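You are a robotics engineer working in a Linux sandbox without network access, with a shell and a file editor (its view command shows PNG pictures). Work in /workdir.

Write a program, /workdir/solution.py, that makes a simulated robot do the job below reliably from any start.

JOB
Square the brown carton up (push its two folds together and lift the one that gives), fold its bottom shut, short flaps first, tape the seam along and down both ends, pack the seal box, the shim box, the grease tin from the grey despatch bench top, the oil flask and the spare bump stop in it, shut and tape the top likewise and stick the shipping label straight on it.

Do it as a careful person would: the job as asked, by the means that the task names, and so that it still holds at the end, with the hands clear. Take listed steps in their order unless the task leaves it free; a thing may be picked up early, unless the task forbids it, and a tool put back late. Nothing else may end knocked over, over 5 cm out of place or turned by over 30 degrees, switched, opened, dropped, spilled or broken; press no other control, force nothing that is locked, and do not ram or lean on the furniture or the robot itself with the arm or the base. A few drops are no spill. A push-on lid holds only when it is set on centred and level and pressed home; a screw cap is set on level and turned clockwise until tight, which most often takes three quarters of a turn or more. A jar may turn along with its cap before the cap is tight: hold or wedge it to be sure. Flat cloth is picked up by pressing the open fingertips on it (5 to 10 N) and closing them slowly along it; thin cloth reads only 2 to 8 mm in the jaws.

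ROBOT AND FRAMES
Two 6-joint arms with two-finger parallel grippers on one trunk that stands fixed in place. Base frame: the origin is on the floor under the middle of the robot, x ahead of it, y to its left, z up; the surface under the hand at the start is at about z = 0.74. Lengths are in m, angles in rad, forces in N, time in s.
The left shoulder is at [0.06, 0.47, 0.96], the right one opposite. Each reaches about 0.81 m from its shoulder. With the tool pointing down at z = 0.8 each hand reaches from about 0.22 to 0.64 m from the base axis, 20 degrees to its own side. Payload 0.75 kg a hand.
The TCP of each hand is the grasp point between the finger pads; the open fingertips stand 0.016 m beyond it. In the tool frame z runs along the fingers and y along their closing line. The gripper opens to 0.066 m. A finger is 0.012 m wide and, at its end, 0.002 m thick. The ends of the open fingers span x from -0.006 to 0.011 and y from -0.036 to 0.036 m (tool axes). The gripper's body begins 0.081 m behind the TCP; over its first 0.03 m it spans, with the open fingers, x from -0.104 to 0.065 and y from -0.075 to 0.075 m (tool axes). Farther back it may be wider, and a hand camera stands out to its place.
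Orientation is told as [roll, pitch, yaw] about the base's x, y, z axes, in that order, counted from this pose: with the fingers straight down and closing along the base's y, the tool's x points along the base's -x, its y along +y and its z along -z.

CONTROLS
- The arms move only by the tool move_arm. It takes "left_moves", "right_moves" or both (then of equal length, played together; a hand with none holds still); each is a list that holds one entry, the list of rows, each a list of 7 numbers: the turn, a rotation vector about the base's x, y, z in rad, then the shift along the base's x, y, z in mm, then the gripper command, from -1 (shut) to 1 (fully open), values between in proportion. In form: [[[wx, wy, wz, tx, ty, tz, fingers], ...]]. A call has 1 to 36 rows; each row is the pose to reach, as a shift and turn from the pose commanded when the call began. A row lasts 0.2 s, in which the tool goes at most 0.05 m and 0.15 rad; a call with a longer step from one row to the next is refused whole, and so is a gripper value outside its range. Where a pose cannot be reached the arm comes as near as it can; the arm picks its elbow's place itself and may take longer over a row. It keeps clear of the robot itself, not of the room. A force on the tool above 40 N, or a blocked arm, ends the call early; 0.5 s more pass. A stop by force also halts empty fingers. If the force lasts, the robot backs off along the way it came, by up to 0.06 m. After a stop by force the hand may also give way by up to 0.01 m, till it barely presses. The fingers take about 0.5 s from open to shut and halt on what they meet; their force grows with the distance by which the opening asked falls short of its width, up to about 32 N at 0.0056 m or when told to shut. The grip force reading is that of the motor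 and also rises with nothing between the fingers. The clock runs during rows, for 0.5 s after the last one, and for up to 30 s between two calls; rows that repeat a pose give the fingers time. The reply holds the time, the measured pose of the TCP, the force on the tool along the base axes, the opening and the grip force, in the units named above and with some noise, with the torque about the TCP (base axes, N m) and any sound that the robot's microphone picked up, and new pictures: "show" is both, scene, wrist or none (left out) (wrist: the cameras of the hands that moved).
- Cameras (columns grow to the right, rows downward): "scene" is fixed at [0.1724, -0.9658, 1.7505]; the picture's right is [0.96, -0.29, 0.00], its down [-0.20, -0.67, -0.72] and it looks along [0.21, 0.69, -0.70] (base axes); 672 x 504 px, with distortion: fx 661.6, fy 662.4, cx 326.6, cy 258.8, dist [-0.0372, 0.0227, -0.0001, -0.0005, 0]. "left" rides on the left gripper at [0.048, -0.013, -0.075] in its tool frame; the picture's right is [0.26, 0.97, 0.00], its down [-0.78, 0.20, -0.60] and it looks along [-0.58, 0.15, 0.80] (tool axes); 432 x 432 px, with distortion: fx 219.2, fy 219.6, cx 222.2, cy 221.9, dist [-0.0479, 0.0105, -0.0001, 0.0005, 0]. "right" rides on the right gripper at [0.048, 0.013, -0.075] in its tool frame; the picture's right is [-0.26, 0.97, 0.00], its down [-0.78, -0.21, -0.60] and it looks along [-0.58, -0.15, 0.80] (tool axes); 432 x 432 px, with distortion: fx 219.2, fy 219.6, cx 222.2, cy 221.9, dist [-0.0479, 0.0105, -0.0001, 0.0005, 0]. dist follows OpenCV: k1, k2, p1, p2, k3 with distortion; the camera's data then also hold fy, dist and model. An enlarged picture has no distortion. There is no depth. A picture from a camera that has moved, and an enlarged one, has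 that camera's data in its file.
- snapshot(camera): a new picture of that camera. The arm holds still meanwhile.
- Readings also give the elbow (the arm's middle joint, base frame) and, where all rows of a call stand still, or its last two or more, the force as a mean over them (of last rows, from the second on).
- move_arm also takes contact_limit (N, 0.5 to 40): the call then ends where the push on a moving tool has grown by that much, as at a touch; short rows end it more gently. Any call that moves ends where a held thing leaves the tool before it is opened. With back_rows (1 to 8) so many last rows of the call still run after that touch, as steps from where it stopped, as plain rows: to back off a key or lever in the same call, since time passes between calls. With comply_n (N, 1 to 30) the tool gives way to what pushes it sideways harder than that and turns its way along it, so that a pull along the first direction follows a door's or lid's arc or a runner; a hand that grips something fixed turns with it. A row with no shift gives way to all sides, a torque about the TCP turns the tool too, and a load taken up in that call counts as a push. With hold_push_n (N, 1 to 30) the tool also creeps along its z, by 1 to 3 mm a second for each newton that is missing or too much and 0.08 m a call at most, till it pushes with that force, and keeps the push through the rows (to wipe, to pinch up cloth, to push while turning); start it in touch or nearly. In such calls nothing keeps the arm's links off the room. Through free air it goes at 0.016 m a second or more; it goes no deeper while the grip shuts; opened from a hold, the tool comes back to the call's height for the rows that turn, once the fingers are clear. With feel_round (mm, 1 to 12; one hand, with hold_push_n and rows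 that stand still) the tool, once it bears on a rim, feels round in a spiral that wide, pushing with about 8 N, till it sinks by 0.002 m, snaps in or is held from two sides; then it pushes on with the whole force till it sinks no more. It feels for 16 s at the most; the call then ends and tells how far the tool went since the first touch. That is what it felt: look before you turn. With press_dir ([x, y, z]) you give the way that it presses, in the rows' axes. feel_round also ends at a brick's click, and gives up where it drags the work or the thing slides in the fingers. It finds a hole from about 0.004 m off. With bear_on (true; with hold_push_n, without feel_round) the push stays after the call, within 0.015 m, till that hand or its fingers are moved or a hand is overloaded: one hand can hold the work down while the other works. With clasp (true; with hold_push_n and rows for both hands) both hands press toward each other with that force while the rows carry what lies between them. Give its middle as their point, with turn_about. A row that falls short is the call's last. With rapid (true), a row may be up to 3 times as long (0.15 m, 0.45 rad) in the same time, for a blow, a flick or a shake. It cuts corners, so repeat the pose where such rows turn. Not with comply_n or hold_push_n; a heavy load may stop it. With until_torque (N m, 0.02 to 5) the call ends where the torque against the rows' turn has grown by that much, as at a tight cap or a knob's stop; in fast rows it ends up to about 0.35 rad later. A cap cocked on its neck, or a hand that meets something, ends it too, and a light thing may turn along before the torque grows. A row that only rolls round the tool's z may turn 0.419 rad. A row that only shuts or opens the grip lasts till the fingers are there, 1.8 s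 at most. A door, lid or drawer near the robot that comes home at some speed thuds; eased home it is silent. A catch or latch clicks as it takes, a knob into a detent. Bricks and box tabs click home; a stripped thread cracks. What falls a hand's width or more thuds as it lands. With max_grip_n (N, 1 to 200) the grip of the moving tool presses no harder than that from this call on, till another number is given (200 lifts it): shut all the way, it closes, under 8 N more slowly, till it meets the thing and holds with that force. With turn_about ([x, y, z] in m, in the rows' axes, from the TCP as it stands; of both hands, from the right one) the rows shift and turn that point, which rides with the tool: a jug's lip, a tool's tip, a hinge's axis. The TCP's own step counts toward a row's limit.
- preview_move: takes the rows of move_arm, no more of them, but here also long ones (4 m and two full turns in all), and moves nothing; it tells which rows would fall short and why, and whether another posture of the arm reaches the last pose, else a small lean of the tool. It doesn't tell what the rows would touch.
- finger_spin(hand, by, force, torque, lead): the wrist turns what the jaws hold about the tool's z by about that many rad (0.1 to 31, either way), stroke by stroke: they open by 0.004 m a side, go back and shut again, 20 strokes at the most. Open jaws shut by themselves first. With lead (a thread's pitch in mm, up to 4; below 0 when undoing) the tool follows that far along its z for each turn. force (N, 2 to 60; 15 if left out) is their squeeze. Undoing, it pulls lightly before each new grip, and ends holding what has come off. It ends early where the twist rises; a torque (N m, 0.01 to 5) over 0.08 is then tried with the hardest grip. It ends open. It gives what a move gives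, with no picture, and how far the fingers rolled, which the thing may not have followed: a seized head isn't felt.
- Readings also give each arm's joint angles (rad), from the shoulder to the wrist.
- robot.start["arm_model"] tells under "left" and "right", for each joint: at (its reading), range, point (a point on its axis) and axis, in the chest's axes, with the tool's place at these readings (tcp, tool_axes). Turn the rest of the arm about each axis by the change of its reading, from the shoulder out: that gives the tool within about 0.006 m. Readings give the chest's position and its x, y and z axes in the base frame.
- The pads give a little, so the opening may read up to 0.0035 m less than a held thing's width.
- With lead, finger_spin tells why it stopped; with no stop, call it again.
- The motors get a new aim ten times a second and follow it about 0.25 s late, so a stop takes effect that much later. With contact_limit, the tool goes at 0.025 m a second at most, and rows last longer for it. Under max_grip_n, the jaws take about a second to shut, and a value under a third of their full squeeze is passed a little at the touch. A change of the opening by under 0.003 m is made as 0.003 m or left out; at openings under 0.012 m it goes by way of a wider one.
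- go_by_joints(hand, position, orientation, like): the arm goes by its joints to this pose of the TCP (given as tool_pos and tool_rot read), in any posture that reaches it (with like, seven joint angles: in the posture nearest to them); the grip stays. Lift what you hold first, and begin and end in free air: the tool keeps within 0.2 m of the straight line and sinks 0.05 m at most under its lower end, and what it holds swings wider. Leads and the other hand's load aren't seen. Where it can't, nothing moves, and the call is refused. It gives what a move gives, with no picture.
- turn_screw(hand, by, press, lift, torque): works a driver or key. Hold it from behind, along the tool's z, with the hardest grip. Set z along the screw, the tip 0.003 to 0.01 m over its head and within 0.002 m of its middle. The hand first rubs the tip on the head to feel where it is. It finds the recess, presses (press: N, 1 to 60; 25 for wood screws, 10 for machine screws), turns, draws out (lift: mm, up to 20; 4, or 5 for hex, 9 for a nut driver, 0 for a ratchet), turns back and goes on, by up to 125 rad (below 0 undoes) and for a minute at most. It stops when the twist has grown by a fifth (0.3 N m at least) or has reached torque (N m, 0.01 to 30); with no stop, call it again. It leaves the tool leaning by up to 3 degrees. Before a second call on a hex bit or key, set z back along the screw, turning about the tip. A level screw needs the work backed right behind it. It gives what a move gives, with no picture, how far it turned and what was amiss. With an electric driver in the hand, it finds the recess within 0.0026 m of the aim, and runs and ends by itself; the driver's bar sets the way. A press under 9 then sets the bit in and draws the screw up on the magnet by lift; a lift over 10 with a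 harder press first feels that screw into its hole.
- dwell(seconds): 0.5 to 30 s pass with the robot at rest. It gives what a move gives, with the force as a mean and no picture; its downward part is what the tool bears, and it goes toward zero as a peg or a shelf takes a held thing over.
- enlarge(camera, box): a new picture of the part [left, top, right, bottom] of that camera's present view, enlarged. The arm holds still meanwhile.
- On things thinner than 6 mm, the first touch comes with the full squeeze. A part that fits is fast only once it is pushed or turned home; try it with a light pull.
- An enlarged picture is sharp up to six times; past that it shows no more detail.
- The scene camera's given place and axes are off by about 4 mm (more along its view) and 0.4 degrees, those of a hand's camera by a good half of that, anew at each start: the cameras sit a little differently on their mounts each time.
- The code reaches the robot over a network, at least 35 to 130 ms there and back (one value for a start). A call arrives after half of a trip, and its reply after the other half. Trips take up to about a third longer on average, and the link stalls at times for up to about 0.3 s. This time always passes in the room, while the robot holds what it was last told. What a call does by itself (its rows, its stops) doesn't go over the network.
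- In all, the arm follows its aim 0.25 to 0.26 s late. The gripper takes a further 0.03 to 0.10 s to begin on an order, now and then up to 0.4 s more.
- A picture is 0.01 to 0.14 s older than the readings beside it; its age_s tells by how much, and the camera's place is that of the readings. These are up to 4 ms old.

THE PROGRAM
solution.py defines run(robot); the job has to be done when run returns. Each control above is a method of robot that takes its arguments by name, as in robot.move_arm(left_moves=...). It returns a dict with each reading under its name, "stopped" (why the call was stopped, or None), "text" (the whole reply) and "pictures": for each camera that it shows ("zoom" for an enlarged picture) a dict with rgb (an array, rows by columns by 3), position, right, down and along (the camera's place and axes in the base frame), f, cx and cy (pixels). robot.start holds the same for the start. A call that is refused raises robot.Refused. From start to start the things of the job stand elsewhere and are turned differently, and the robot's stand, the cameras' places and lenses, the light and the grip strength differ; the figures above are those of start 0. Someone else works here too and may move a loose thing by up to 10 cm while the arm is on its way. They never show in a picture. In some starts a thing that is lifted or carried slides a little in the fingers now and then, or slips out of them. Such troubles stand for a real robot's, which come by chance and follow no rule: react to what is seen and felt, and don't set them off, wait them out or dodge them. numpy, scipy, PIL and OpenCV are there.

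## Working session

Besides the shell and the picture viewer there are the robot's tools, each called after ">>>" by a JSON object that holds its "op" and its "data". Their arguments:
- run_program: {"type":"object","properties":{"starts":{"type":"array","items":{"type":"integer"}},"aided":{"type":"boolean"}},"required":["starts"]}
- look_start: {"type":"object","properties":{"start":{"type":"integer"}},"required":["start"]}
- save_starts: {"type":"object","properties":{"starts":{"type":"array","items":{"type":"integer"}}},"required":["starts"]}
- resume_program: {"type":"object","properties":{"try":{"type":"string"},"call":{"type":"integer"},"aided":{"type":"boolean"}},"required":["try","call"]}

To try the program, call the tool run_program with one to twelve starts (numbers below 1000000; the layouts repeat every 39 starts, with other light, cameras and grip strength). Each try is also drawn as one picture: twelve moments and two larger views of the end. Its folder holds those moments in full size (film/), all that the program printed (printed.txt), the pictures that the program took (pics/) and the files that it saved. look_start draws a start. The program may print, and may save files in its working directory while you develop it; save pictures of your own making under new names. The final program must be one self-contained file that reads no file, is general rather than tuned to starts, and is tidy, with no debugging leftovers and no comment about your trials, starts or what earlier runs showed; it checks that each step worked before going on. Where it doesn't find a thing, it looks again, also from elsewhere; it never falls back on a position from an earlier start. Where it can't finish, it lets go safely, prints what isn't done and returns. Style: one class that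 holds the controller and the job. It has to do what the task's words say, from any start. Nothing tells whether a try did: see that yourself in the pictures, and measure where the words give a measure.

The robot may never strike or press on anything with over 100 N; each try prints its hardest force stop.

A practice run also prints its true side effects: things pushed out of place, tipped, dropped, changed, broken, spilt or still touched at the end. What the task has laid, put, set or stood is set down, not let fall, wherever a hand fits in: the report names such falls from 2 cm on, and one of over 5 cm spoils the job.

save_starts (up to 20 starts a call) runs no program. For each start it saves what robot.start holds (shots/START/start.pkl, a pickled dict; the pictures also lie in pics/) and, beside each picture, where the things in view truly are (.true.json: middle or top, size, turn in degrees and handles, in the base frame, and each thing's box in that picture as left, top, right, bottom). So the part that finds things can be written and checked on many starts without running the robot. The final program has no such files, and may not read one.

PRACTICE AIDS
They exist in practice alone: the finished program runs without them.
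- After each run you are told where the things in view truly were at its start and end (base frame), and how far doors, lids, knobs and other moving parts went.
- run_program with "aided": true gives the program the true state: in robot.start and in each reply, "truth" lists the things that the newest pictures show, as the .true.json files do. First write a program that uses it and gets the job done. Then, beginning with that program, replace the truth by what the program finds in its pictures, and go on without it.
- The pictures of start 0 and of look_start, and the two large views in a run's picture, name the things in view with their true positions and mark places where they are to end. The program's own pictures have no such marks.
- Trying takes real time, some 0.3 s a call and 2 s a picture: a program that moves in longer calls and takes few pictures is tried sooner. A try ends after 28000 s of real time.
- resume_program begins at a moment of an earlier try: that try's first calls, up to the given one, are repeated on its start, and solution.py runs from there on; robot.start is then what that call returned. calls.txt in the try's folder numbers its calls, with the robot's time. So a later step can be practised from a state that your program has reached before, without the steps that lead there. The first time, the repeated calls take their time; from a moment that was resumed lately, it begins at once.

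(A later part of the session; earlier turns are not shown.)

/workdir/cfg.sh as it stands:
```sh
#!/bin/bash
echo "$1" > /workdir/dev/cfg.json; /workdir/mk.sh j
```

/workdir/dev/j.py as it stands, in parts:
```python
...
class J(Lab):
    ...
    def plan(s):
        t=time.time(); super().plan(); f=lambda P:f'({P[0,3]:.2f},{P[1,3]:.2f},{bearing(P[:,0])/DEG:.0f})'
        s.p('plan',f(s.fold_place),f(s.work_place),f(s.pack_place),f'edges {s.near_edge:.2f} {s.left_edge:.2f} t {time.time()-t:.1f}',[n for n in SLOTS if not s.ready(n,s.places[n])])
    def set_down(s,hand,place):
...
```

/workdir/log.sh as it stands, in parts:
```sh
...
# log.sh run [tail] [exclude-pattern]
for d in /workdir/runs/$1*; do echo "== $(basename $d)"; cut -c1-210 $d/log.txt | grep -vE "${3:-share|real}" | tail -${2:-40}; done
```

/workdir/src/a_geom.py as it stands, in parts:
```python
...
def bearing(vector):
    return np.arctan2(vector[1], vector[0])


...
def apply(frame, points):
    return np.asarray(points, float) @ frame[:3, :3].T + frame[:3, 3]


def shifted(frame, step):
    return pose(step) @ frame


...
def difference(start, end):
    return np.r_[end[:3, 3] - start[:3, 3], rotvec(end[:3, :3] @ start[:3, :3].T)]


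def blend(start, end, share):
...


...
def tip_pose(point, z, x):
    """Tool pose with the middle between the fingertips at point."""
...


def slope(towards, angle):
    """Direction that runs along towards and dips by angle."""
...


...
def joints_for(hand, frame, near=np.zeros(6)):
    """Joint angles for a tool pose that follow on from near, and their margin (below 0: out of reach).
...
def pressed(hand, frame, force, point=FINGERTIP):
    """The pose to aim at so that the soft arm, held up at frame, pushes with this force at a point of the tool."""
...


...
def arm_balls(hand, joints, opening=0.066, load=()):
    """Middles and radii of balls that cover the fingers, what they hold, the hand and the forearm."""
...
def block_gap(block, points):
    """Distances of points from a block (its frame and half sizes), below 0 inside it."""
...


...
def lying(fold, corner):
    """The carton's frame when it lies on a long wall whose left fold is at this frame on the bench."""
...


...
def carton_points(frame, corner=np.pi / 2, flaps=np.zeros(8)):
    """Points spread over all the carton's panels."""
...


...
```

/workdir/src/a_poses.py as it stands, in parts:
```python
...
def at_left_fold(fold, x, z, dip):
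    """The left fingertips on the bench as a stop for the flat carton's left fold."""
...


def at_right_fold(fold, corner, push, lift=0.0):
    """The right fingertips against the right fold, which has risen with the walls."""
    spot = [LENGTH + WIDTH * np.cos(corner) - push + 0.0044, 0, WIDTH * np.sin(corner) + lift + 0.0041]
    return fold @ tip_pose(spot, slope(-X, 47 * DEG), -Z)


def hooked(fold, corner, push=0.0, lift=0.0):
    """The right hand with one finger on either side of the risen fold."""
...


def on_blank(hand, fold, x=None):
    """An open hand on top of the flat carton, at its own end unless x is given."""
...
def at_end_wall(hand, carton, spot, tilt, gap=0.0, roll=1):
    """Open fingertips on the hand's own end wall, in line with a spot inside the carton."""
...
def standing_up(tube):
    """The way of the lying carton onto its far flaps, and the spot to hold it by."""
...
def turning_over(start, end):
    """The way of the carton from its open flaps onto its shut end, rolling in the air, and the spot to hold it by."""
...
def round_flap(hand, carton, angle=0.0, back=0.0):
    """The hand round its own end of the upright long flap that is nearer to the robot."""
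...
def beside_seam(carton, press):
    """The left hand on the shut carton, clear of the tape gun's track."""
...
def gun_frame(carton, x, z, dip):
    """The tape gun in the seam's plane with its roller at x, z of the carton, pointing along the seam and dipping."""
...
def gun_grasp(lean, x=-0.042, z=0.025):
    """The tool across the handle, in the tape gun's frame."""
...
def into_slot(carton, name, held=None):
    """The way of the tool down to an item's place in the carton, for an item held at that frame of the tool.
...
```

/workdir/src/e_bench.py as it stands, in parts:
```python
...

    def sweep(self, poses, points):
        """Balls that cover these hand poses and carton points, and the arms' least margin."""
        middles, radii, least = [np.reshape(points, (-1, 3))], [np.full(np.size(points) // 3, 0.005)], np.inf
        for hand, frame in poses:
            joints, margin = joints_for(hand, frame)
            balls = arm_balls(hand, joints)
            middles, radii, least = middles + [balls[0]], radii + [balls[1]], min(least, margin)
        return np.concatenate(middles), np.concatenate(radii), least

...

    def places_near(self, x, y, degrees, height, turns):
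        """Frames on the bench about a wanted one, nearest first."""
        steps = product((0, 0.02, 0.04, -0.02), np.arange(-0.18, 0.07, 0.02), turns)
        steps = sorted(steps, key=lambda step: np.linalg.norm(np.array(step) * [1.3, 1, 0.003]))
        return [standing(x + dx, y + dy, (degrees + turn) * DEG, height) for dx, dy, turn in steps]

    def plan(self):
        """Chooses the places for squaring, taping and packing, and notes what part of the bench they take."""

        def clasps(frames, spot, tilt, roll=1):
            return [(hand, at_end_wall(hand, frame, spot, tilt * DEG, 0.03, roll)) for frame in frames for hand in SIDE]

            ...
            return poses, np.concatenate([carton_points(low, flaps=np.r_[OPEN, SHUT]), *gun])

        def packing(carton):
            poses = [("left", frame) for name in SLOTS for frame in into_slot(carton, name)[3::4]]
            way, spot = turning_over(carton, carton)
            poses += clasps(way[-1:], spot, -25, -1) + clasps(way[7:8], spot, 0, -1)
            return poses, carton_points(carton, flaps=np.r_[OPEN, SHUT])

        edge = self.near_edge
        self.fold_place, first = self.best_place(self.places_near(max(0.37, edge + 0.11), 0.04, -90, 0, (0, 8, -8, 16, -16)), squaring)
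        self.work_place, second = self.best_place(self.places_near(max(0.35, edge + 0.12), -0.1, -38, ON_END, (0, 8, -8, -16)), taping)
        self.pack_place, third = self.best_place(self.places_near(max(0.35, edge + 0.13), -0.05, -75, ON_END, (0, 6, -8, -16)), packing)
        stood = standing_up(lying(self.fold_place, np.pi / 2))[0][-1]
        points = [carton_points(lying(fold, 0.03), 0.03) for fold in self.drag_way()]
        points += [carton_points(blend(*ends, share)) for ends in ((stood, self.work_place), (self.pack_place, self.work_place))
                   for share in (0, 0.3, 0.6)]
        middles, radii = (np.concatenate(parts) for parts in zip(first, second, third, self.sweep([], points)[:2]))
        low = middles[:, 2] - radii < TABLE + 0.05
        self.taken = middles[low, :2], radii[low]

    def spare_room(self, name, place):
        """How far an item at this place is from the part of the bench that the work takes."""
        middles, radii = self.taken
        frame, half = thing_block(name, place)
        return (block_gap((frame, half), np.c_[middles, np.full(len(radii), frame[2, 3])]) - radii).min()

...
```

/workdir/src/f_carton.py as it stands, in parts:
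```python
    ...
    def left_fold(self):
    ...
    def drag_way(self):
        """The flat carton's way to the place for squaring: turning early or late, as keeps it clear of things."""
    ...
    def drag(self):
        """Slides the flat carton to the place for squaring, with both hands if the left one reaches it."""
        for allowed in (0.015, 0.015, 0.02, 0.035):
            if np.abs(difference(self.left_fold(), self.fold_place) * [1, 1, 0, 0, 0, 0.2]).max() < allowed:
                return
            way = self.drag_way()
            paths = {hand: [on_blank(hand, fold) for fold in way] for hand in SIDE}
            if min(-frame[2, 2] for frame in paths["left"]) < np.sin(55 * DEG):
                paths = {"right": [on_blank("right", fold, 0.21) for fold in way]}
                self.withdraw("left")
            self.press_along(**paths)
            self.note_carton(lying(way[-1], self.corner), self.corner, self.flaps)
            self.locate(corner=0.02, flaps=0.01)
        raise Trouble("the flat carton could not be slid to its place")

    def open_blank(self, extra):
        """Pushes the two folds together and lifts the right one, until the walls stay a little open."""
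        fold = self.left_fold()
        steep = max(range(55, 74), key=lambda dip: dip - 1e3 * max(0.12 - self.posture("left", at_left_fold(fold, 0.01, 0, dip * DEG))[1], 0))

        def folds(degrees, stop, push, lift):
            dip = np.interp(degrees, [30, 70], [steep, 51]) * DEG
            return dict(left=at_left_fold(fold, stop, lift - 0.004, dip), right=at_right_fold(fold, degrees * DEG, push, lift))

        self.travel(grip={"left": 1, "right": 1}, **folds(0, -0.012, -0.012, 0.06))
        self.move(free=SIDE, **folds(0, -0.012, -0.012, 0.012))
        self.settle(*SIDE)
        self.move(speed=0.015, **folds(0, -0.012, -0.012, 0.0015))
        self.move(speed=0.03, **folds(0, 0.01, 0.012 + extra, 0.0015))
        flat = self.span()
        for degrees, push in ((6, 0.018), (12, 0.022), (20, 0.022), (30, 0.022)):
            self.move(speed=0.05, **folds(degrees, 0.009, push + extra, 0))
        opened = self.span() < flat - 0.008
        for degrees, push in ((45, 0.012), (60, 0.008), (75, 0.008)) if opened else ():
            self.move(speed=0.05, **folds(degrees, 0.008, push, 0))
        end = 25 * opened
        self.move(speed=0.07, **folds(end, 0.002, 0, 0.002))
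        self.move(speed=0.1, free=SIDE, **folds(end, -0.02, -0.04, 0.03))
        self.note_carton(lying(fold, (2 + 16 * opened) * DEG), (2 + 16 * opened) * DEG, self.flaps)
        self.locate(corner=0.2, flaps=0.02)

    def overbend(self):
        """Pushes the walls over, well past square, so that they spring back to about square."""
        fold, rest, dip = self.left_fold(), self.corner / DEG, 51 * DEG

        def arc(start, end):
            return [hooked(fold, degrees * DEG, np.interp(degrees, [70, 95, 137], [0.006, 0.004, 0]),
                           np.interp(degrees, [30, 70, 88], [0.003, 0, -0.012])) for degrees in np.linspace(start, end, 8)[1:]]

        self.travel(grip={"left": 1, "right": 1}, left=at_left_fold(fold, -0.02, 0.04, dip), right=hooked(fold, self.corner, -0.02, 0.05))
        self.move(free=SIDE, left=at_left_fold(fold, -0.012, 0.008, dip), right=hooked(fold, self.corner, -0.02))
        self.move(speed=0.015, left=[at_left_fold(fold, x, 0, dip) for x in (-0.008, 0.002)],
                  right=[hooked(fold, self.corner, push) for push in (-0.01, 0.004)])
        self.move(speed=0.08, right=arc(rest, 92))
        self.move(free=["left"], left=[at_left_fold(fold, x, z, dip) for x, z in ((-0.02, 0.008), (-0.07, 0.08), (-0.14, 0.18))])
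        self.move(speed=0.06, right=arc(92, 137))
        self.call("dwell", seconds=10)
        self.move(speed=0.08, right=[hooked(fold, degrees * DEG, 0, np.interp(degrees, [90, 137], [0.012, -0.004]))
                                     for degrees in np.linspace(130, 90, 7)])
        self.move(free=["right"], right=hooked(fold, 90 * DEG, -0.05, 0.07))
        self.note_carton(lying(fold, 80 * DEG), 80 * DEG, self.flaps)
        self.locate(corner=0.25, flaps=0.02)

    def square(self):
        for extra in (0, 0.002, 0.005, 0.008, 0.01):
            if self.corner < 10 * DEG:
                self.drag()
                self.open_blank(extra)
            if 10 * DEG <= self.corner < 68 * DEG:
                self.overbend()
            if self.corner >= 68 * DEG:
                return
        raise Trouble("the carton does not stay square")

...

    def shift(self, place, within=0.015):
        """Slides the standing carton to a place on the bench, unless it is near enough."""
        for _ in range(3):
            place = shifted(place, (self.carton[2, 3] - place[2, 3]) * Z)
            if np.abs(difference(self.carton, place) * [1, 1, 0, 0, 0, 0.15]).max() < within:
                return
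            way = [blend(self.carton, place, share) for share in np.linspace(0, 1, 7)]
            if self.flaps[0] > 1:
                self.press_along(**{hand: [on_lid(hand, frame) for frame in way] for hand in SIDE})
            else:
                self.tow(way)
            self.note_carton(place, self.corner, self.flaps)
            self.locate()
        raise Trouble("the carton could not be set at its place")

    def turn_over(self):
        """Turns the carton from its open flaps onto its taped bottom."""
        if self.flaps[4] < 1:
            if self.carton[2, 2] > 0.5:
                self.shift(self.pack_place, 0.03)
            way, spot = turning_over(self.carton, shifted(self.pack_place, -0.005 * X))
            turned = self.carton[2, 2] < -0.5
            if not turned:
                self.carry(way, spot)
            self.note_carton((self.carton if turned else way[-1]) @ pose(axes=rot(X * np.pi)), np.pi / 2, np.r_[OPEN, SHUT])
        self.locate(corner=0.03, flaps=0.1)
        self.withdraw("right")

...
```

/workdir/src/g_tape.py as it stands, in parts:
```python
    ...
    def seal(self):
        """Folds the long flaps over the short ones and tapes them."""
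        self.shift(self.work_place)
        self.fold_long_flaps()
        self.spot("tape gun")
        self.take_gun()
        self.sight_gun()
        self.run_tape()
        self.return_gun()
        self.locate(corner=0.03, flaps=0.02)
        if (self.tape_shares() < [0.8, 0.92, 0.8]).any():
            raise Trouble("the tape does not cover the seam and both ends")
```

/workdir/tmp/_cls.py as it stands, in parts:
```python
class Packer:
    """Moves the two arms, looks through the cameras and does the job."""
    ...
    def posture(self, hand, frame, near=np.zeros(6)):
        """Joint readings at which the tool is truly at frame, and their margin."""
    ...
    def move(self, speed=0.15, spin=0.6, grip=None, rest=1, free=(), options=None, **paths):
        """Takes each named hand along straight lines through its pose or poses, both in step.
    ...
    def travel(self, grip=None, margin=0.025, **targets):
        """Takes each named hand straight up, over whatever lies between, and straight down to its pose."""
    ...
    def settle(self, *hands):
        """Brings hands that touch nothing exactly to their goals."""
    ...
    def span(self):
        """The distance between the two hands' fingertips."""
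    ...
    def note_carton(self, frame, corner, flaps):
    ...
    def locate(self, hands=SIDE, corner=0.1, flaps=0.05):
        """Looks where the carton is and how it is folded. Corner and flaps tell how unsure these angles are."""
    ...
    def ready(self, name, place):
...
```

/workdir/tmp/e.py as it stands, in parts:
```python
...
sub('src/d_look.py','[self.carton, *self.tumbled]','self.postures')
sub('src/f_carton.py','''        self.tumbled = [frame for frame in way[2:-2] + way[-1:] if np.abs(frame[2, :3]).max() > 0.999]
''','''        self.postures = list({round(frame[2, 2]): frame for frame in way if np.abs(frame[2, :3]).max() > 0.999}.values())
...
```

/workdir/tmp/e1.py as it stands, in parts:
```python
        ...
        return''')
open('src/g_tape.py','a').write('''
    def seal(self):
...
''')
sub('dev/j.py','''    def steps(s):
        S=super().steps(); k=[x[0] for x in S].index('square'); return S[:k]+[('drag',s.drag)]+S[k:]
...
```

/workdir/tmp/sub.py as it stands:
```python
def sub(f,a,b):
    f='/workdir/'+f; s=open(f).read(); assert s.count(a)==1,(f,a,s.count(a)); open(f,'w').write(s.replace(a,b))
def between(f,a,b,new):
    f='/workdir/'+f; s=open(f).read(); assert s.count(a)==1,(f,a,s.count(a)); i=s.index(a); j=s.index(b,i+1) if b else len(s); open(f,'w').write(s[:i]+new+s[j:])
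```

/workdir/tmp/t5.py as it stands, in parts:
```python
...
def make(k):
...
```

```bash
cd /workdir; cat > tmp/ed1.py <<'E'
import sys; sys.path.insert(0,'tmp')
from sub import *
between('src/f_carton.py','    def open_blank(self, extra):','    def overbend(self):','''    def open_blank(self, force):
        """Pushes the two folds together and lifts the right one, until the walls stay a little open."""
        fold = self.left_fold()
        steep = max(range(55, 69), key=lambda dip: dip - 1e3 * max(0.12 - self.posture("left", at_left_fold(fold, 0, 0, dip * DEG))[1], 0))

        def folds(degrees, push, gap=0.0, lift=0.0):
            dip, down = np.interp(degrees, [30, 70], [steep, 51]) * DEG, (lift == 0) * 3 * Z
            return dict(left=pressed("left", at_left_fold(fold, -gap, lift, dip), push * fold[:3, 0] - 2 * down),
                        right=pressed("right", at_right_fold(fold, degrees * DEG, gap, lift), -push * fold[:3, 0] - (degrees == 0) * down))

        self.travel(grip={"left": 1, "right": 1}, **folds(0, 0, 0.01, 0.06))
        self.move(free=SIDE, **folds(0, 0, 0.01, 0.012))
        self.settle(*SIDE)
        self.move(speed=0.015, **folds(0, 0, 0.01))
        self.move(speed=0.03, **folds(0, 8))
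        flat = self.span()
        for degrees, share in ((5, 0.9), (8, 1), (18, 0.8), (30, 0.6)):
            self.move(speed=0.04, **folds(degrees, share * force))
        opened = self.span() < flat - 0.008
        for degrees, push in ((45, 6), (60, 4.5), (75, 3.5)) if opened else ():
            self.move(speed=0.05, **folds(degrees, push))
        end = 25 * opened
        self.move(speed=0.06, **folds(end, 0, 0, 0.002))
        self.move(speed=0.1, free=SIDE, **folds(end, 0, 0.03, 0.03))
        self.note_carton(lying(fold, (2 + 16 * opened) * DEG), (2 + 16 * opened) * DEG, self.flaps)
        self.locate(corner=0.2, flaps=0.02)

''')
sub('src/f_carton.py','''        for extra in (0, 0.002, 0.005, 0.008, 0.01):
            if self.corner < 10 * DEG:
                self.drag()
                self.open_blank(extra)''','''        for force in (14, 18, 14, 22):
            if self.corner < 10 * DEG:
                self.drag()
                self.open_blank(force)''')
sub('src/a_poses.py','''def at_right_fold(fold, corner, push, lift=0.0):
    """The right fingertips against the right fold, which has risen with the walls."""
    spot = [LENGTH + WIDTH * np.cos(corner) - push + 0.0044, 0, WIDTH * np.sin(corner) + lift + 0.0041]
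    return fold @ tip_pose(spot, slope(-X, 47 * DEG), -Z)''','''def at_right_fold(fold, corner, gap, lift=0.0):
    """The right fingertips against the right fold, which has risen with the walls."""
    spot = [LENGTH + WIDTH * np.cos(corner) + gap + 0.0035, 0, WIDTH * np.sin(corner) + lift + 0.0035]
    return fold @ tip_pose(spot, slope(-X, 45 * DEG), -Z)''')
# planner
between('src/e_bench.py','    def sweep(self, poses, points):','    def places_near(','''    def fitness(self, needs, names):
        """The least gap between the work and these blocks, or the arms' least margin, in m and up to 0.02."""
        middles, radii, margin = needs
        return min([margin / 7, 0.02] + [(block_gap(self.blocks[name], middles) - radii).min() for name in names])

    def best_place(self, places, work):
        """The first of the places where the work has room and is within reach, else the one that comes nearest to it."""
        best = -np.inf, None
        for place in places:
            fitness = self.fitness(work(place), ("label", "tape gun", "board", "stand"))
            if fitness > best[0] + 0.001:
                best = fitness, place
            if fitness >= 0.02:
                break
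        return best[1]

    def suits(self, work, place, planned, slack):
        """Whether a place near the planned one is about as good for the work."""
        names = set(self.blocks) - {"bench", "carton"}
        near = np.abs(difference(place, planned) * [1, 1, 0, 0, 0, 0.2]).max() < 0.025 + 2 * slack
        return near and self.fitness(work(place), names) > self.fitness(work(planned), names) - slack

''')
between('src/e_bench.py','''
        def clasps(frames, spot, tilt, roll=1):''','    def spare_room(','''        edge = self.near_edge
        self.fold_place = self.best_place(self.places_near(max(0.37, edge + 0.11), 0.04, -90, 0, (0, 8, -8, 16, -16)), squaring)
        self.work_place = self.best_place(self.places_near(max(0.35, edge + 0.12), -0.1, -38, ON_END, (0, 8, -8, -16)), taping)
        self.pack_place = self.best_place(self.places_near(max(0.35, edge + 0.13), -0.05, -75, ON_END, (0, 6, -8, -16)), packing)
        stood = standing_up(lying(self.fold_place, np.pi / 2))[0][-1]
        points = [carton_points(lying(fold, 0.03), 0.03) for fold in self.drag_way()]
        points += [carton_points(blend(*ends, share)) for ends in ((stood, self.work_place), (self.pack_place, self.work_place))
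                   for share in (0, 0.3, 0.6)]
        needs = squaring(self.fold_place), taping(self.work_place), packing(self.pack_place), sweep([], points)
        middles, radii = (np.concatenate([need[k] for need in needs]) for k in (0, 1))
        low = middles[:, 2] - radii < TABLE + 0.05
        self.taken = middles[low, :2], radii[low]

''')
open('src/a_poses.py','a').write('''# ---------------------------------------------------------------- the room that the work needs


def sweep(poses, points):
    """Middles and radii of balls that cover these hand poses and carton points, and the arms' least margin."""
    middles, radii, least = [np.reshape(points, (-1, 3))], [np.full(np.size(points) // 3, 0.005)], np.inf
    for hand, frame in poses:
        joints, margin = joints_for(hand, frame)
        balls = arm_balls(hand, joints)
        middles, radii, least = middles + [balls[0]], radii + [balls[1]], min(least, margin)
    return np.concatenate(middles), np.concatenate(radii), least


def clasps(frames, spot, tilt):
    return [(hand, at_end_wall(hand, frame, spot, tilt * DEG, 0.03, -1)) for frame in frames for hand in SIDE]


def squaring(fold):
    poses = [("left", at_left_fold(fold, -0.01, 0, dip * DEG)) for dip in (51, 66)] + [("left", on_blank("left", fold))]
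    poses += [("right", at_right_fold(fold, 0, 0.015)), ("right", hooked(fold, 20 * DEG, -0.02)), ("right", hooked(fold, 137 * DEG))]
    way, spot = standing_up(lying(fold, np.pi / 2))
    points = [carton_points(lying(fold, corner), corner) for corner in np.array([2, 135]) * DEG]
    return sweep(poses + clasps(way[::2], spot, 0) + clasps(way[-1:], spot, 20), points)


def taping(place):
    poses, held, low = [], gun_grasp(GUN_LEAN), shifted(place, (TABLE + ON_END - place[2, 3]) * Z)
    for carton in (low, shifted(low, FLAP[0] * Z - CARD * Z)):
        poses += [(hand, round_flap(hand, carton)) for hand in SIDE]
        poses += [(hand, on(hand, carton, degrees)) for hand in SIDE
                  for on, degrees in ((on_short_flap, 0), (on_short_flap, 150), (on_long_flap, 0), (on_long_flap, 55), (on_long_flap, 90))]
        poses += [("left", beside_seam(carton, 0)), ("right", gun_frame(carton, 0.14, 0, 90) @ held)]
        poses += [("right", gun_frame(carton, x, z, dip) @ held) for x, z, dip in ((0.14, 0.1, 90), (-0.15, 0, 35), (-0.16, 0, 56))]
    gun = [apply(gun_frame(low, x, 0, dip), GUN_BALLS[:, :3] + [0.02, 0.04, 0]) for x, dip in ((0.14, 90), (-0.16, 56))]
    return sweep(poses, np.concatenate([carton_points(low, flaps=np.r_[OPEN, SHUT]), *gun]))


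def packing(place):
    carton = shifted(place, (TABLE + ON_END - place[2, 3]) * Z)
    poses = [("left", frame) for name in SLOTS for frame in into_slot(carton, name)[3::4]]
    way, spot = turning_over(carton, carton)
    return sweep(poses + clasps(way[-1:], spot, -25) + clasps(way[7:8], spot, 0), carton_points(carton, flaps=np.r_[OPEN, SHUT]))


''')
sub('src/f_carton.py','''        for allowed in (0.015, 0.015, 0.02, 0.035):
            if np.abs(difference(self.left_fold(), self.fold_place) * [1, 1, 0, 0, 0, 0.2]).max() < allowed:
                return''','''        for slack in (0.003, 0.005, 0.008, 0.012, 0.02):
            if self.suits(squaring, self.left_fold(), self.fold_place, slack):
                return''')
sub('src/f_carton.py','''    def shift(self, place, within=0.015):
        """Slides the standing carton to a place on the bench, unless it is near enough."""
        for _ in range(3):
            place = shifted(place, (self.carton[2, 3] - place[2, 3]) * Z)
            if np.abs(difference(self.carton, place) * [1, 1, 0, 0, 0, 0.15]).max() < within:
                return''','''    def shift(self, work, place):
        """Slides the standing carton to the place for some work, unless it stands well enough."""
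        for slack in (0.003, 0.005, 0.01, 0.02):
            place = shifted(place, (self.carton[2, 3] - place[2, 3]) * Z)
            if self.suits(work, self.carton, place, slack):
                return''')
sub('src/f_carton.py','self.shift(self.pack_place, 0.03)','self.shift(packing, self.pack_place)')
sub('src/g_tape.py','self.shift(self.work_place)','self.shift(taping, self.work_place)')
E
cp -r src tmp/src_095; python3 tmp/ed1.py; cat > tmp/t11.py <<'E'
from t5 import *
P={}
_bp=J.best_place
def bp(s,places,work):
    r=_bp(s,places,work); m,ra,mar=work(r); g={n:(block_gap(s.blocks[n],m)-ra).min() for n in ("label","tape gun","board","stand")}; n=min(g,key=g.get)
    s.info.append(f'({r[0,3]:.2f},{r[1,3]:.2f},{bearing(r[:,0])/DEG:.0f})'+(f' {n[:2]}{g[n]*1e3:.0f} m{mar:.2f}' if min(g[n],mar/7)<.0195 else '')); return r
J.best_place=bp
for k in (map(int,sys.argv[1:]) if sys.argv[1:] else range(39)):
    s=make(k); s.info=[]; t=time.time(); Packer.plan(s); print(k,' | '.join(s.info),f'{time.time()-t:.0f}s'); P[k]=(s.fold_place,s.work_place,s.pack_place,dict(s.blocks))
if not sys.argv[1:]: pickle.dump(P,open('plans.pkl','wb'))
E
cd tmp; python3 t11.py 0 4 7 13 25; cd ..; ./cfg.sh '{"resume":["096_start7","dragged"],"stop":"square","fatal":1,"r":0.26,"patch":"p3","film":["open_blank","overbend"],"split":{"overbend":3}}'
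cat > dev/p3.py <<'E'
_steps=J.steps
J.steps=lambda s:[('dragged',None)]+_steps(s)[2:]
E
```

```text
0 (0.37,0.04,-90) | (0.35,-0.08,-38) st14 m0.10 | (0.35,-0.05,-83) 2s
4 (0.41,-0.08,-106) ta-23 m0.05 | (0.35,-0.10,-38) la9 m-0.02 | (0.35,-0.05,-83) 3s
7 (0.35,-0.02,-90) ta-0 m0.25 | (0.35,-0.08,-38) st14 m0.10 | (0.35,-0.05,-83) la19 m0.14 3s
13 (0.35,-0.02,-90) ta-0 m0.25 | (0.35,-0.08,-38) st14 m0.10 | (0.35,-0.05,-83) 3s
25 (0.44,0.04,-90) | (0.43,-0.06,-38) st58 m-0.03 | (0.44,0.01,-69) 2s
```

>>> {"op": "resume_program", "data": {"try": "096_start7", "call": 183, "aided": true}}

```text
start 7: the program ran to its end; ended at 412 s after 94 calls; force stops 0; side effects: none; picture: runs/098_start7/film.png
truly, at the start (base frame, m): brown carton middle [0.444, -0.126, 0.742], turned -92.0 degrees; seal box middle [0.276, 0.214, 0.756], turned -94.0 degrees; brown carton inside top [0.399, -0.125, 0.828], turned -92.0 degrees; shim box middle [0.239, 0.03, 0.751], turned -119.0 degrees; grease tin middle [0.24, -0.174, 0.753], turned 69.0 degrees; oil flask middle [0.383, 0.125, 0.755], turned 79.0 degrees; spare bump stop middle [0.251, -0.049, 0.76], turned -81.0 degrees; shipping label middle [0.516, 0.103, 0.815], turned -103.0 degrees; brown carton back wall middle [0.439, -0.296, 0.752], turned to 178.0 degrees (shut 90.0, open 0.0); brown carton back bottom flap middle [0.346, -0.293, 0.752], turned to 0.0 degrees (shut 90.0, open 0.0); brown carton back top flap middle [0.533, -0.298, 0.752], turned to 0.0 degrees (shut 90.0, open 0.0); brown carton front bottom flap middle [0.35, -0.123, 0.742], turned to 0.0 degrees (shut 90.0, open 0.0); brown carton left wall middle [0.445, -0.091, 0.749], turned to 2.0 degrees (shut 90.0, open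 0.0); label feeder middle [0.541, 0.098, 0.777], turned -103.0 degrees; brown carton left bottom flap middle [0.355, -0.088, 0.749], turned to 0.0 degrees (shut 90.0, open 0.0); brown carton front top flap middle [0.538, -0.129, 0.742], turned to 0.0 degrees (shut 90.0, open 0.0)
truly, at the end (base frame, m): brown carton middle [0.379, -0.131, 0.742], turned -75.0 degrees; seal box middle [0.371, 0.299, 0.756], turned -168.0 degrees; shim box middle [0.256, 0.294, 0.751], turned -126.0 degrees; grease tin middle [0.62, 0.312, 0.753], turned 128.0 degrees; spare bump stop middle [0.394, 0.217, 0.76], turned 51.0 degrees; shipping label middle [0.516, 0.104, 0.815], turned -103.0 degrees; brown carton right bottom flap middle [0.322, -0.267, 0.828], turned to -0.0 degrees (shut 90.0, open 0.0); brown carton left wall middle [0.346, -0.008, 0.828], turned to 93.4 degrees (shut 90.0, open 0.0); brown carton left bottom flap middle [0.259, -0.031, 0.828], turned to 0.0 degrees (shut 90.0, open 0.0); brown carton left top flap middle [0.434, 0.014, 0.828], turned to 1.2 degrees (shut 90.0, open 0.0); brown carton right wall middle [0.409, -0.244, 0.829], turned to 93.4 degrees (shut 90.0, open 0.0); brown carton back bottom flap middle [0.285, -0.145, 0.915], turned to 0.0 degrees (shut 90.0, open 0.0); red tape gun middle [0.412, -0.631, 0.769], turned -3.0 degrees; brown carton back wall middle [0.376, -0.121, 0.915], turned to 86.6 degrees (shut 90.0, open 0.0); brown carton back top flap middle [0.467, -0.097, 0.916], turned to -1.2 degrees (shut 90.0, open 0.0); brown carton right top flap middle [0.496, -0.221, 0.828], turned to 0.0 degrees (shut 90.0, open 0.0)
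truly, parts that move: brown carton back wall turns from 90 (shut) to 0 (open) degrees: 178 at the start, 45 to 178 on the way, 86.6 at the end; brown carton back bottom flap turns from 90 (shut) to 0 (open) degrees: 0 at the start, 0 to 0 on the way, 0 at the end; brown carton back top flap turns from 90 (shut) to 0 (open) degrees: 0 at the start, -6.1 to 0 on the way, -1.2 at the end; brown carton front bottom flap turns from 90 (shut) to 0 (open) degrees: 0 at the start, 0 to 1.3 on the way, 1.3 at the end; brown carton left wall turns from 90 (shut) to 0 (open) degrees: 2 at the start, 2 to 135 on the way, 93.4 at the end; brown carton left bottom flap turns from 90 (shut) to 0 (open) degrees: 0 at the start, 0 to 0 on the way, 0 at the end; brown carton front top flap turns from 90 (shut) to 0 (open) degrees: 0 at the start, 0 to 0.3 on the way, 0.3 at the end; brown carton left top flap turns from 90 (shut) to 0 (open) degrees: 0 at the start, 0 to 1.2 on the way, 1.2 at the end
```

```bash
cd /workdir; cat > fl.sh <<'E'
#!/bin/bash
# fl.sh run [tail] : film lines joined with tips
grep -vE "share|real" /workdir/runs/$1*/log.txt | sed -E 's/^\[([0-9]+) [0-9]+\] +/\1 /; s/film TRUE//; s/ +/ /g; s/\[ /[/g; s/ \]/]/g; s/([0-9])\. /\1 /g; s/([0-9])\.\]/\1]/g' | awk '/ tips /{sub(/^[0-9]+ /,""); printf " %s",$0; next}{printf "\n%s",$0}END{print ""}' | cut -c1-${3:-190} | tail -${2:-40}
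E
chmod +x fl.sh; ./fl.sh 098_start7
```

```text
195 locate [0.412 -0.233] -75 err [0 3 -1 -0] moved [5 4 -1] th 2/2 [1 0 -1 0] [0 0 0 0 0 0 0 0]
207 locate [0.411 -0.233] -74 err [-0 3 -1 -0] moved [5 4 -0] th 2/2 [1 0 -1 1] [0 0 0 0 0 0 0 0]
211 [0.411 -0.236 0.747] -74.0 z [-0.96 -0.28 0] th2 b[0 ? 0 0] t[0 ? 0 0] tips [-223 7 -2] [216 8 1]
213 [0.411 -0.236 0.747] -74.0 z [-0.96 -0.28 0] th2 b[0 ? 0 0] t[0 ? 0 0] tips [-227 -6 -2] [215 -5 2]
214 open_blank 0.4187 L [0.353 -0.018 0.755] e[13 12 1] F[-13 28 16] o0.0658 R [0.471 -0.438 0.756] e[7 -23 2] F[8 -10 -4] o0.0660
215 [0.408 -0.232 0.747] -73.5 z [-0.96 -0.28 -0] th2 b[0 ? 0 0] t[0 ? 0 0] tips [-213 -6 -8] [205 -5 -2]
217 [0.403 -0.236 0.756] -73.9 z [-0.96 -0.28 0.01] th8 b[0 ? 0 0] t[0 ? 0 0] tips [-213 -15 -8] [204 5 -11]
219 [0.403 -0.235 0.76] -73.8 z [-0.96 -0.28 0.01] th11 b[0 -0 0 0] t[0 ? 0 0] tips [-212 -20 -9] [204 10 -10]
221 [0.402 -0.232 0.775] -73.8 z [-0.96 -0.28 0] th22 b[0 -0 0 0] t[0 ? 0 0] tips [-208 -35 -9] [199 25 -10]
223 [0.4 -0.224 0.792] -73.8 z [-0.96 -0.28 0] th34 b[0 -0 0 0] t[0 ? 0 0] tips [-200 -52 -9] [191 42 -10]
225 [0.396 -0.21 0.809] -73.6 z [-0.96 -0.28 0] th50 b[0 -0 0 0] t[0 ? 0 0] tips [-184 -70 -9] [176 59 -8]
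227 [0.391 -0.194 0.822] -73.6 z [-0.96 -0.28 -0.01] th65 b[0 -0 0 0] t[0 ? 0 0] tips [-165 -83 -8] [157 73 -7]
229 [0.385 -0.175 0.83] -73.2 z [-0.96 -0.29 -0.01] th79 b[0 -0 0 0] t[0 ? 0 0] tips [-146 -90 -9] [137 81 -7]
231 [0.405 -0.234 0.772] -73.9 z [-0.96 -0.28 -0] th20 b[0 -0 0 0] t[0 ? 0 0] tips [-209 -27 -8] [194 47 -4]
233 [0.405 -0.234 0.772] -73.9 z [-0.96 -0.28 -0] th20 b[? -0 0 0] t[0 ? 0 0] tips [-239 0 -7] [224 74 -4]
240 locate [0.405 -0.231] -74 err [0 3 -1 -0] moved [-5 -2 0] th 19/20 [1 1 0 1] [0 0 0 0 0 0 0 0]
244 [0.405 -0.234 0.772] -73.9 z [-0.96 -0.28 -0] th20 b[0 -0 0 0] t[? ? 0 0] tips [-218 -21 1] [175 20 -1]
246 [0.405 -0.232 0.772] -73.9 z [-0.96 -0.28 -0] th19 b[0 -0 0 0] t[? ? 0 0] tips [-205 -28 -1] [159 17 0]
248 [0.399 -0.207 0.81] -73.6 z [-0.96 -0.28 0] th52 b[0 -0 0 0] t[? ? 0 0] tips [-180 -65 -1] [133 55 -1]
250 [0.389 -0.165 0.828] -73.0 z [-0.96 -0.29 -0] th85 b[? -0 0 0] t[0 ? 0 0] tips [-139 -85 -6] [96 74 -2]
252 [0.383 -0.145 0.827] -73.0 z [-0.96 -0.29 0] th100 b[? -0 0 0] t[? 0 0 0] tips [-117 -85 -6] [80 73 -2]
254 [0.382 -0.143 0.827] -73.1 z [-0.96 -0.29 0] th101 b[? -0 0 0] t[? 0 0 0] tips [-256 97 1] [78 73 -2]
256 [0.372 -0.112 0.817] -73.2 z [-0.96 -0.29 0] th121 b[? -0 0 ?] t[0 0 0 ?] tips [-223 108 1] [60 62 1]
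258 [0.366 -0.083 0.804] -72.9 z [-0.96 -0.29 -0] th135 b[? -0 0 ?] t[0 0 -2 ?] tips [-194 121 3] [48 54 -1]
259 overbend 0.2445 L [0.303 0.113 0.935] e[-4 1 1] F[4 -7 -3] o0.0660 R [0.39 -0.125 0.872] e[15 -9 19] F[-14 -20 28] o0.0660
260 [0.37 -0.074 0.804] -72.4 z [-0.95 -0.3 -0] th135 b[? -0 0 ?] t[0 0 -6 ?] tips [-186 121 7] [49 54 -2]
263 [0.37 -0.096 0.821] -75.2 z [-0.97 -0.25 0] th115 b[? -0 0 0] t[? 0 -1 ?] tips [-208 105 11] [64 68 2]
265 [0.377 -0.125 0.828] -75.2 z [-0.97 -0.26 -0] th94 b[? -0 0 0] t[? 0 -1 1] tips [-238 97 11] [91 85 -0]
267 [0.378 -0.126 0.828] -75.2 z [-0.97 -0.26 -0] th93 b[? -0 0 0] t[0 ? -1 1] tips [-239 97 10] [109 87 -1]
269 [0.378 -0.126 0.828] -75.2 z [-0.97 -0.26 -0] th93 b[? -0 0 0] t[? ? -1 1] tips [-240 97 10] [160 145 -1]
275 locate [0.378 -0.123] -76 err [1 3 0 -1] moved [-9 45 -2] th 94/93 [1 0 -1 1] [1 0 0 0 0 0 -1 1]
277 END
```

```bash
cd /workdir; cat > tmp/ed2.py <<'E'
import sys; sys.path.insert(0,'tmp')
from sub import *
between('src/f_carton.py','        def arc(start, end):','        self.travel(grip={"left": 1, "right": 1}, left=at_left_fold(fold, -0.02','''        def arc(start, end, rise=0.0):
            return [hooked(fold, degrees * DEG, np.interp(degrees, [55, 92, 135], [0.006, -0.008, -0.022]),
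                           np.interp(degrees, [30, 70, 88, 135], [0.003, 0, -0.012, -0.009]) + rise * (135 - degrees) / 45)
                    for degrees in np.linspace(start, end, 8)[1:]]

''')
sub('src/f_carton.py','arc(92, 137)','arc(92, 135)')
sub('src/f_carton.py','''right=[hooked(fold, degrees * DEG, 0, np.interp(degrees, [90, 137], [0.012, -0.004]))
                                     for degrees in np.linspace(130, 90, 7)])''','''right=arc(135, 90, 0.024))''')
sub('src/f_carton.py','self.note_carton(lying(fold, 80 * DEG), 80 * DEG, self.flaps)','self.note_carton(lying(fold, np.pi / 2), np.pi / 2, self.flaps)')
sub('src/a_poses.py','hooked(fold, 137 * DEG))','hooked(fold, 135 * DEG, -0.02))')
sub('src/f_carton.py','(0.003, 0.005, 0.008, 0.012, 0.02)','(0.006, 0.008, 0.012, 0.016, 0.02)')
sub('src/f_carton.py','(0.003, 0.005, 0.01, 0.02)','(0.006, 0.009, 0.013, 0.02)')
sub('dev/j.py',"""f'edges {s.near_edge:.2f} {s.left_edge:.2f} t {time.time()-t:.1f}',[n for n in SLOTS if not s.ready(n,s.places[n])])""","""f'edges {s.near_edge:.2f} {s.left_edge:.2f} fit',[round(s.fitness(w(p),("label","tape gun","board","stand"))*1e3) for w,p in ((squaring,s.fold_place),(taping,s.work_place),(packing,s.pack_place))])""")
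E
python3 tmp/ed2.py; ./cfg.sh '{"resume":["095_start9","short1"],"stop":"bottom","fatal":1,"r":0.22,"film":["fold_long_flaps"],"split":{"fold_long_flaps":2}}'
```

```text
(no output)
```

>>> {"op": "resume_program", "data": {"try": "095_start9", "call": 256, "aided": true}}

```text
start 9: the program ran to its end; ended at 634 s after 95 calls; force stops 0; side effects: none; picture: runs/099_start9/film.png
truly, at the start (base frame, m): brown carton middle [0.347, -0.178, 0.742], turned -63.0 degrees; seal box middle [0.31, 0.251, 0.756], turned 157.0 degrees; brown carton inside top [0.307, -0.199, 0.828], turned -63.0 degrees; shim box middle [0.421, 0.069, 0.751], turned 169.0 degrees; grease tin middle [0.317, 0.006, 0.753], turned 47.0 degrees; oil flask middle [0.269, 0.107, 0.755], turned -98.0 degrees; spare bump stop middle [0.555, -0.026, 0.76], turned 141.0 degrees; shipping label middle [0.514, 0.166, 0.815], turned -99.0 degrees; brown carton back wall middle [0.424, -0.329, 0.752], turned to 178.0 degrees (shut 90.0, open 0.0); brown carton back top flap middle [0.508, -0.287, 0.752], turned to 0.0 degrees (shut 90.0, open 0.0); brown carton left wall middle [0.331, -0.147, 0.749], turned to 2.0 degrees (shut 90.0, open 0.0); brown carton front top flap middle [0.43, -0.135, 0.742], turned to 0.0 degrees (shut 90.0, open 0.0); brown carton left top flap middle [0.411, -0.106, 0.749], turned to 0.0 degrees (shut 90.0, open 0.0); brown carton back bottom flap middle [0.341, -0.372, 0.752], turned to 0.0 degrees (shut 90.0, open 0.0); brown carton front bottom flap middle [0.263, -0.221, 0.742], turned to 0.0 degrees (shut 90.0, open 0.0); brown carton left bottom flap middle [0.251, -0.188, 0.749], turned to 0.0 degrees (shut 90.0, open 0.0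)
truly, at the end (base frame, m): brown carton middle [0.333, -0.129, 0.876], turned -36.0 degrees; seal box middle [0.382, 0.299, 0.756], turned 154.0 degrees; brown carton inside top [0.384, -0.059, 0.921], turned -36.0 degrees; shim box middle [0.248, 0.161, 0.751], turned 35.0 degrees; grease tin middle [0.246, 0.262, 0.753], turned -67.0 degrees; spare bump stop middle [0.492, 0.324, 0.76], turned -154.0 degrees; shipping label middle [0.514, 0.166, 0.815], turned -99.0 degrees; brown carton left wall middle [0.287, 0.011, 0.876], turned to 88.1 degrees (shut 90.0, open 0.0); brown carton left bottom flap middle [0.321, -0.015, 0.921], turned to 92.9 degrees (shut 90.0, open 0.0); brown carton back bottom flap middle [0.414, -0.027, 0.927], turned to 90.3 degrees (shut 90.0, open 0.0); brown carton back wall middle [0.439, 0.008, 0.876], turned to 91.9 degrees (shut 90.0, open 0.0); brown carton left top flap middle [0.288, 0.01, 0.787], turned to 1.3 degrees (shut 90.0, open 0.0); red tape gun middle [0.386, -0.633, 0.769], turned 1.0 degrees; brown carton front bottom flap middle [0.358, -0.094, 0.927], turned to 90.3 degrees (shut 90.0, open 0.0); brown carton back top flap middle [0.439, 0.008, 0.783], turned to -0.6 degrees (shut 90.0, open 0.0); label feeder middle [0.54, 0.163, 0.777], turned -99.0 degrees
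truly, parts that move: brown carton back wall turns from 90 (shut) to 0 (open) degrees: 178 at the start, 45 to 178 on the way, 91.9 at the end; brown carton back top flap turns from 90 (shut) to 0 (open) degrees: 0 at the start, -6.6 to 0.5 on the way, -0.6 at the end; brown carton left wall turns from 90 (shut) to 0 (open) degrees: 2 at the start, 2 to 135 on the way, 88.1 at the end; brown carton front top flap turns from 90 (shut) to 0 (open) degrees: 0 at the start, 0 to 4.3 on the way, 1.6 at the end; brown carton left top flap turns from 90 (shut) to 0 (open) degrees: 0 at the start, 0 to 1.3 on the way, 1.3 at the end; brown carton back bottom flap turns from 90 (shut) to 0 (open) degrees: 0 at the start, -0.5 to 90.3 on the way, 90.3 at the end; brown carton front bottom flap turns from 90 (shut) to 0 (open) degrees: 0 at the start, -0.3 to 90.4 on the way, 90.3 at the end; brown carton left bottom flap turns from 90 (shut) to 0 (open) degrees: 0 at the start, 0 to 152.6 on the way, 92.9 at the end
```

```bash
cd /workdir; ./fl.sh 099_start9 30 170; echo; awk '/CK short1/{f=1} f{print}' runs/095_start9/log.txt | head -9 | cut -c1-200;  awk '/CK short1/{f=1} f{print}' runs/095_start25/log.txt | head -9 | cut -c1-200
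```

```text
270 locate [0.38 -0.061] -38 err [-4 -1 0 -0] moved [-10 -1 0] th 88/88 [0 87 0 87] [0 92 0 93 0 0 0 1]
275 [0.385 -0.06 0.876] -37.6 z [0 0 1] th88 b[-0 92 -0 93] t[0 ? 0 ?] tips [-29 64 111] [1 -106 107]
277 [0.388 -0.057 0.876] -36.6 z [-0 0 1] th88 b[12 92 6 93] t[0 ? 0 ?] tips [-25 48 109] [1 -84 106]
279 [0.389 -0.057 0.876] -36.5 z [-0 0 1] th88 b[32 92 14 93] t[0 ? 0 ?] tips [-20 43 108] [1 -64 99]
281 [0.388 -0.059 0.876] -36.4 z [0 -0 1] th88 b[46 92 17 93] t[2 ? -1 ?] tips [-18 43 106] [1 -54 92]
283 [0.387 -0.06 0.876] -36.5 z [-0 -0 1] th88 b[56 92 28 93] t[2 ? -1 ?] tips [-17 37 104] [1 -47 85]
285 [0.387 -0.059 0.876] -36.5 z [0 -0 1] th88 b[73 92 53 93] t[2 ? -1 ?] tips [-17 20 87] [1 -37 71]
287 [0.387 -0.059 0.876] -36.5 z [-0 -0 1] th88 b[87 92 79 93] t[2 ? -1 ?] tips [-18 10 63] [1 -33 57]
289 [0.387 -0.059 0.875] -36.5 z [0 0 1] th88 b[90 92 88 93] t[2 ? -1 ?] tips [-18 9 57] [1 -34 55]
291 [0.385 -0.06 0.875] -36.6 z [0 -0 1] th88 b[90 92 89 93] t[? ? -2 1] tips [-19 9 57] [41 -55 174]
297 find tape gun [0.381 -0.634] 1 err [-2 -0] 1 
301 find tape gun [0.382 -0.635] 1 err [-1 -1] 1 
310 sight 0.71 [3 1 0.8 0.3 -12.4 0.1] err (array([-6., -2., -1]), array([-0., 0., -0]))
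314 text heard: rip, rip
315 text heard: rip
318 text heard: rip, rip
322 text heard: rip, rip, rip, rip, rip
326 text heard: rip, rip
327 text heard: snap
342 locate [0.382 -0.061] -36 err [-4 -0 0 -0] moved [2 0 2] th 88/88 [90 90 90 90] [90 92 90 93 2 0 -1 1]
349 tape [1 1 1]
351 END

[256 461] CK short1 256 real 40
[270 482] locate [ 0.381 -0.061] -38 err [-4. -0.  0.  0.] moved [-9. -1.  0.] th 88/88 [ 0 87  1 87] [ 0 92  0 93  0  0  0  1]
[270 482]   share 0.72
[277 498] RECOVER the long flaps do not lie flat ['attempt', 'seal', 'fold_long_flaps']
[277 498] L [ 0.361 -0.045  0.959] e[ 8. -3. 27.] F[ 2 -2 23] o0.0660 R [ 0.393 -0.136  1.061] e[0. 0. 1.] F[ 0  1 -6] o0.0000
[285 508] locate [ 0.342 -0.098] -32 err [-3.  0.  0. -0.] moved [-39. -37.   6.] th 91/90 [ 39 106   9  83] [39 92  9 93  2  0  0  1]
[285 508]   share 0.70
[285 508] RECOVER the right arm cannot reach [ 0.44 -0.19  1.02] ['seal', 'shift', 'tow', 'travel', 'solve']
[285 508] L [0.298 0.091 1.119] e[0. 0. 0.] F[ 5 -8  3] o0.0660 R [ 0.281 -0.202  1.119] e[0. 0. 0.] F[4 5 5] o0.0657
[788 1288] CK short1 788 real 34
[802 1309] locate [ 0.415 -0.057] -38 err [-4. -0.  0.  1.] moved [-13.   3.  -0.] th 88/88 [-1 87  0 87] [ 0 90  0 93  1  0  0  0]
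[802 1309]   share 0.52
[809 1324] RECOVER the long flaps do not lie flat ['attempt', 'seal', 'fold_long_flaps']
[809 1324] L [ 0.404 -0.034  0.962] e[17.  4. 29.] F[ 3 -1 24] o0.0660 R [ 0.428 -0.134  1.06 ] e[ 3. -1.  1.] F[-14  -7  -6] o0.0000
[817 1334] locate [ 0.386 -0.096] -25 err [-3.  1.  0. -1.] moved [-29. -38.  14.] th 88/88 [ 44 102   2  87] [44 90  1 92  2  0 -1  0]
[817 1334]   share 0.49
[817 1334] RECOVER the right arm cannot reach [ 0.5  -0.17  1.01] ['seal', 'shift', 'tow', 'travel', 'solve']
[817 1334] L [0.323 0.093 1.116] e[-0.  2. -2.] F[ 5 -7  3] o0.0656 R [ 0.307 -0.195  1.121] e[ 0. -1.  2.] F[6 5 4] o0.0660
```

```bash
cd /workdir; awk '/CK spare/{f=1} f{print}' runs/095_start2/log.txt | grep -v share | head -14 | cut -c1-170; for s in 1 2 13; do echo; awk '/CK short1/{f=1} f{print} /find tape/{if(f)exit}' runs/095_start$s/log.txt | grep locate | cut -c1-150;  awk '/CK bottom/{f=1} f{print} /CK turn/{exit}' runs/095_start$s/log.txt | grep locate | cut -c1-150; done; for s in 1 13; do echo; awk '/CK spare/{f=1} f{print}' runs/095_start$s/log.txt | grep -v share | head -8 | cut -c1-170; done
```

```text
[744 1331] CK spare 744 real 34
[756 1351] locate [ 0.36  -0.023] -83 err [ 1.  4.  2. -0.] moved [3. 3. 3.] th 92/92 [-7  3 -9  0] [ -6   0 -10   0  90  90  90  90]
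[761 1364] text left hand out of reach, approached as far as the arm can: row 12 (row 12: joint 6 at its end (1 is at the shoulder); short by 0.011 m and 0.035 rad)
[770 1387] locate [ 0.36  -0.024] -83 err [ 1.  4.  2. -0.] moved [ 0. -0. -0.] th 92/92 [-7 87 -9 87] [ -6  87 -10  85  90  90  90  90]
[771 1389] CK short2 771 real 60
[785 1409] locate [ 0.331 -0.073] -38 err [-0.  5.  2. -0.] moved [-21.   7.   0.] th 92/92 [ -3  87 -11  87] [ -4  87 -10  85  90  90  90  90]
[805 1435] locate [ 0.331 -0.071] -38 err [-1.  5.  2.  0.] moved [-21.   9.   0.] th 90/92 [-4 94 -9 87] [ -4  87 -10  85  90  90  90  90]
[819 1456] locate [ 0.332 -0.072] -38 err [-0.  5.  2. -0.] moved [-20.   8.  -0.] th 91/92 [ -3  94 -11  87] [ -4  87 -10  85  90  90  90  90]
[819 1456] RECOVER the carton could not be set at its place ['attempt', 'seal', 'shift']
[819 1456] L [0.277 0.076 1.036] e[ 0.  0. -2.] F[0 0 3] o0.0655 R [ 0.255 -0.224  1.038] e[ 0. -0. -0.] F[-2 -3 -1] o0.0661
[833 1470] locate [ 0.332 -0.072] -38 err [-1.  4.  2.  0.] moved [-0. -0.  0.] th 91/92 [-4 94 -9 88] [ -4  87 -10  85  90  90  90  90]
[847 1492] locate [ 0.332 -0.073] -38 err [ 0.  4.  2. -0.] moved [-20.   7.  -0.] th 92/92 [ -3  94 -11  88] [ -4  87 -10  85  90  90  90  90]
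[867 1518] locate [ 0.33  -0.071] -38 err [-2.  6.  2.  0.] moved [-22.   9.  -0.] th 90/92 [ -4 100  -9  89] [ -4  87 -10  85  90  90  90  90]
[887 1545] locate [ 0.331 -0.072] -38 err [-1.  5.  2. -0.] moved [-21.   8.  -0.] th 91/92 [ -4 106  -9  89] [ -4  87 -10  85  90  90  90  90]

[336 543] locate [ 0.397 -0.065] -37 err [-2. -2.  0. -1.] moved [-3. -5.  1.] th 88/88 [-1 88  0 87] [ 0 93  0 93  1  0  0  0]
[411 693] locate [ 0.39  -0.033] -71 err [-3. -3.  1. -0.] moved [-0. -3.  4.] th 88/88 [89 90 90 90] [90 93 90 93  1  0  0  0]
[428 730] locate [ 0.383 -0.026] -78 err [-2. -3.  2.  0.] moved [-2.  4. -3.] th 92/92 [0 5 0 0] [ 0  0  0  0 90 90 90 90]

[328 548] locate [ 0.34  -0.079] -38 err [ 1.  5.  0. -1.] moved [-12.   1.  -0.] th 88/88 [ 0 87  0 87] [ 0 92  0 92  1  0  0  0]
[582 1082] locate [ 0.362 -0.034] -80 err [-1.  5.  0.  0.] moved [-0. -4.  3.] th 88/88 [89 90 89 90] [90 92 90 92  1  0 -1  0]
[599 1117] locate [ 0.357 -0.027] -86 err [ 1.  4.  2. -0.] moved [ 0.  3. -3.] th 91/92 [1 3 1 0] [ 2  0 -1  0 90 90 90 90]

[270 460] locate [ 0.379 -0.058] -38 err [-3.  0.  0.  0.] moved [-11.   2.  -0.] th 88/88 [-2 87 -1 87] [ 0 92 -1 88  1  0 -4  9]
[422 765] locate [ 0.341 -0.058] -76 err [-3. -1.  0. -0.] moved [11. -8.  7.] th 89/88 [89 90 91 90] [90 92 90 91  0  0 -4  9]
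[439 800] locate [ 0.322 -0.051] -86 err [-3. -2.  1. -0.] moved [-3. -1. -3.] th 92/92 [-4  0  1  3] [-3  0  0  9 90 90 90 90]

[577 949] CK spare 577 real 34
[589 969] locate [ 0.386 -0.02 ] -74 err [-2. -3.  1.  0.] moved [5. 6. 5.] th 92/92 [-7  5 -9  0] [-7  0 -9  0 90 90 90 90]
[591 976] text left hand out of reach, approached as far as the arm can: row 2 (row 2: joint 6 at its end (1 is at the shoulder); short by 0.027 m and 0.017 rad)
[592 977] text left hand out of reach, approached as far as the arm can: row 1 (row 1: joint 6 at its end (1 is at the shoulder); short by 0.02 m and 0.017 rad)
[593 978] text left hand out of reach, approached as far as the arm can: row 2 (row 2: joint 6 at its end (1 is at the shoulder); short by 0.009 m and 0.017 rad)
[593 978] RECOVER the short flaps do not give ['attempt', 'fold_short_flaps']
[593 978] L [0.374 0.135 0.929] e[-9. 44. 20.] F[-5  5  0] o0.0006 R [ 0.454 -0.148  0.913] e[ 11. -34.   4.] F[-7 -6  0] o0.0000
[594 979] text left hand out of reach, approached as far as the arm can: row 2 (row 2: joint 6 at its end (1 is at the shoulder); short by 0.013 m and 0.017 rad)

[584 1018] CK spare 584 real 36
[596 1037] locate [ 0.329 -0.044] -83 err [-3. -2.  2.  0.] moved [6. 6. 3.] th 92/92 [-8  4 -8 12] [-8  0 -9  9 90 90 90 90]
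[600 1047] RECOVER the left arm cannot reach [0.35 0.04 0.8 ] ['attempt', 'fold_short_flaps', 'move', 'solve']
[600 1047] L [0.353 0.066 0.909] e[8. 5. 1.] F[-4 12  2] o0.0000 R [ 0.379 -0.154  0.908] e[ 10. -11.   1.] F[ -4 -11   2] o0.0000
```

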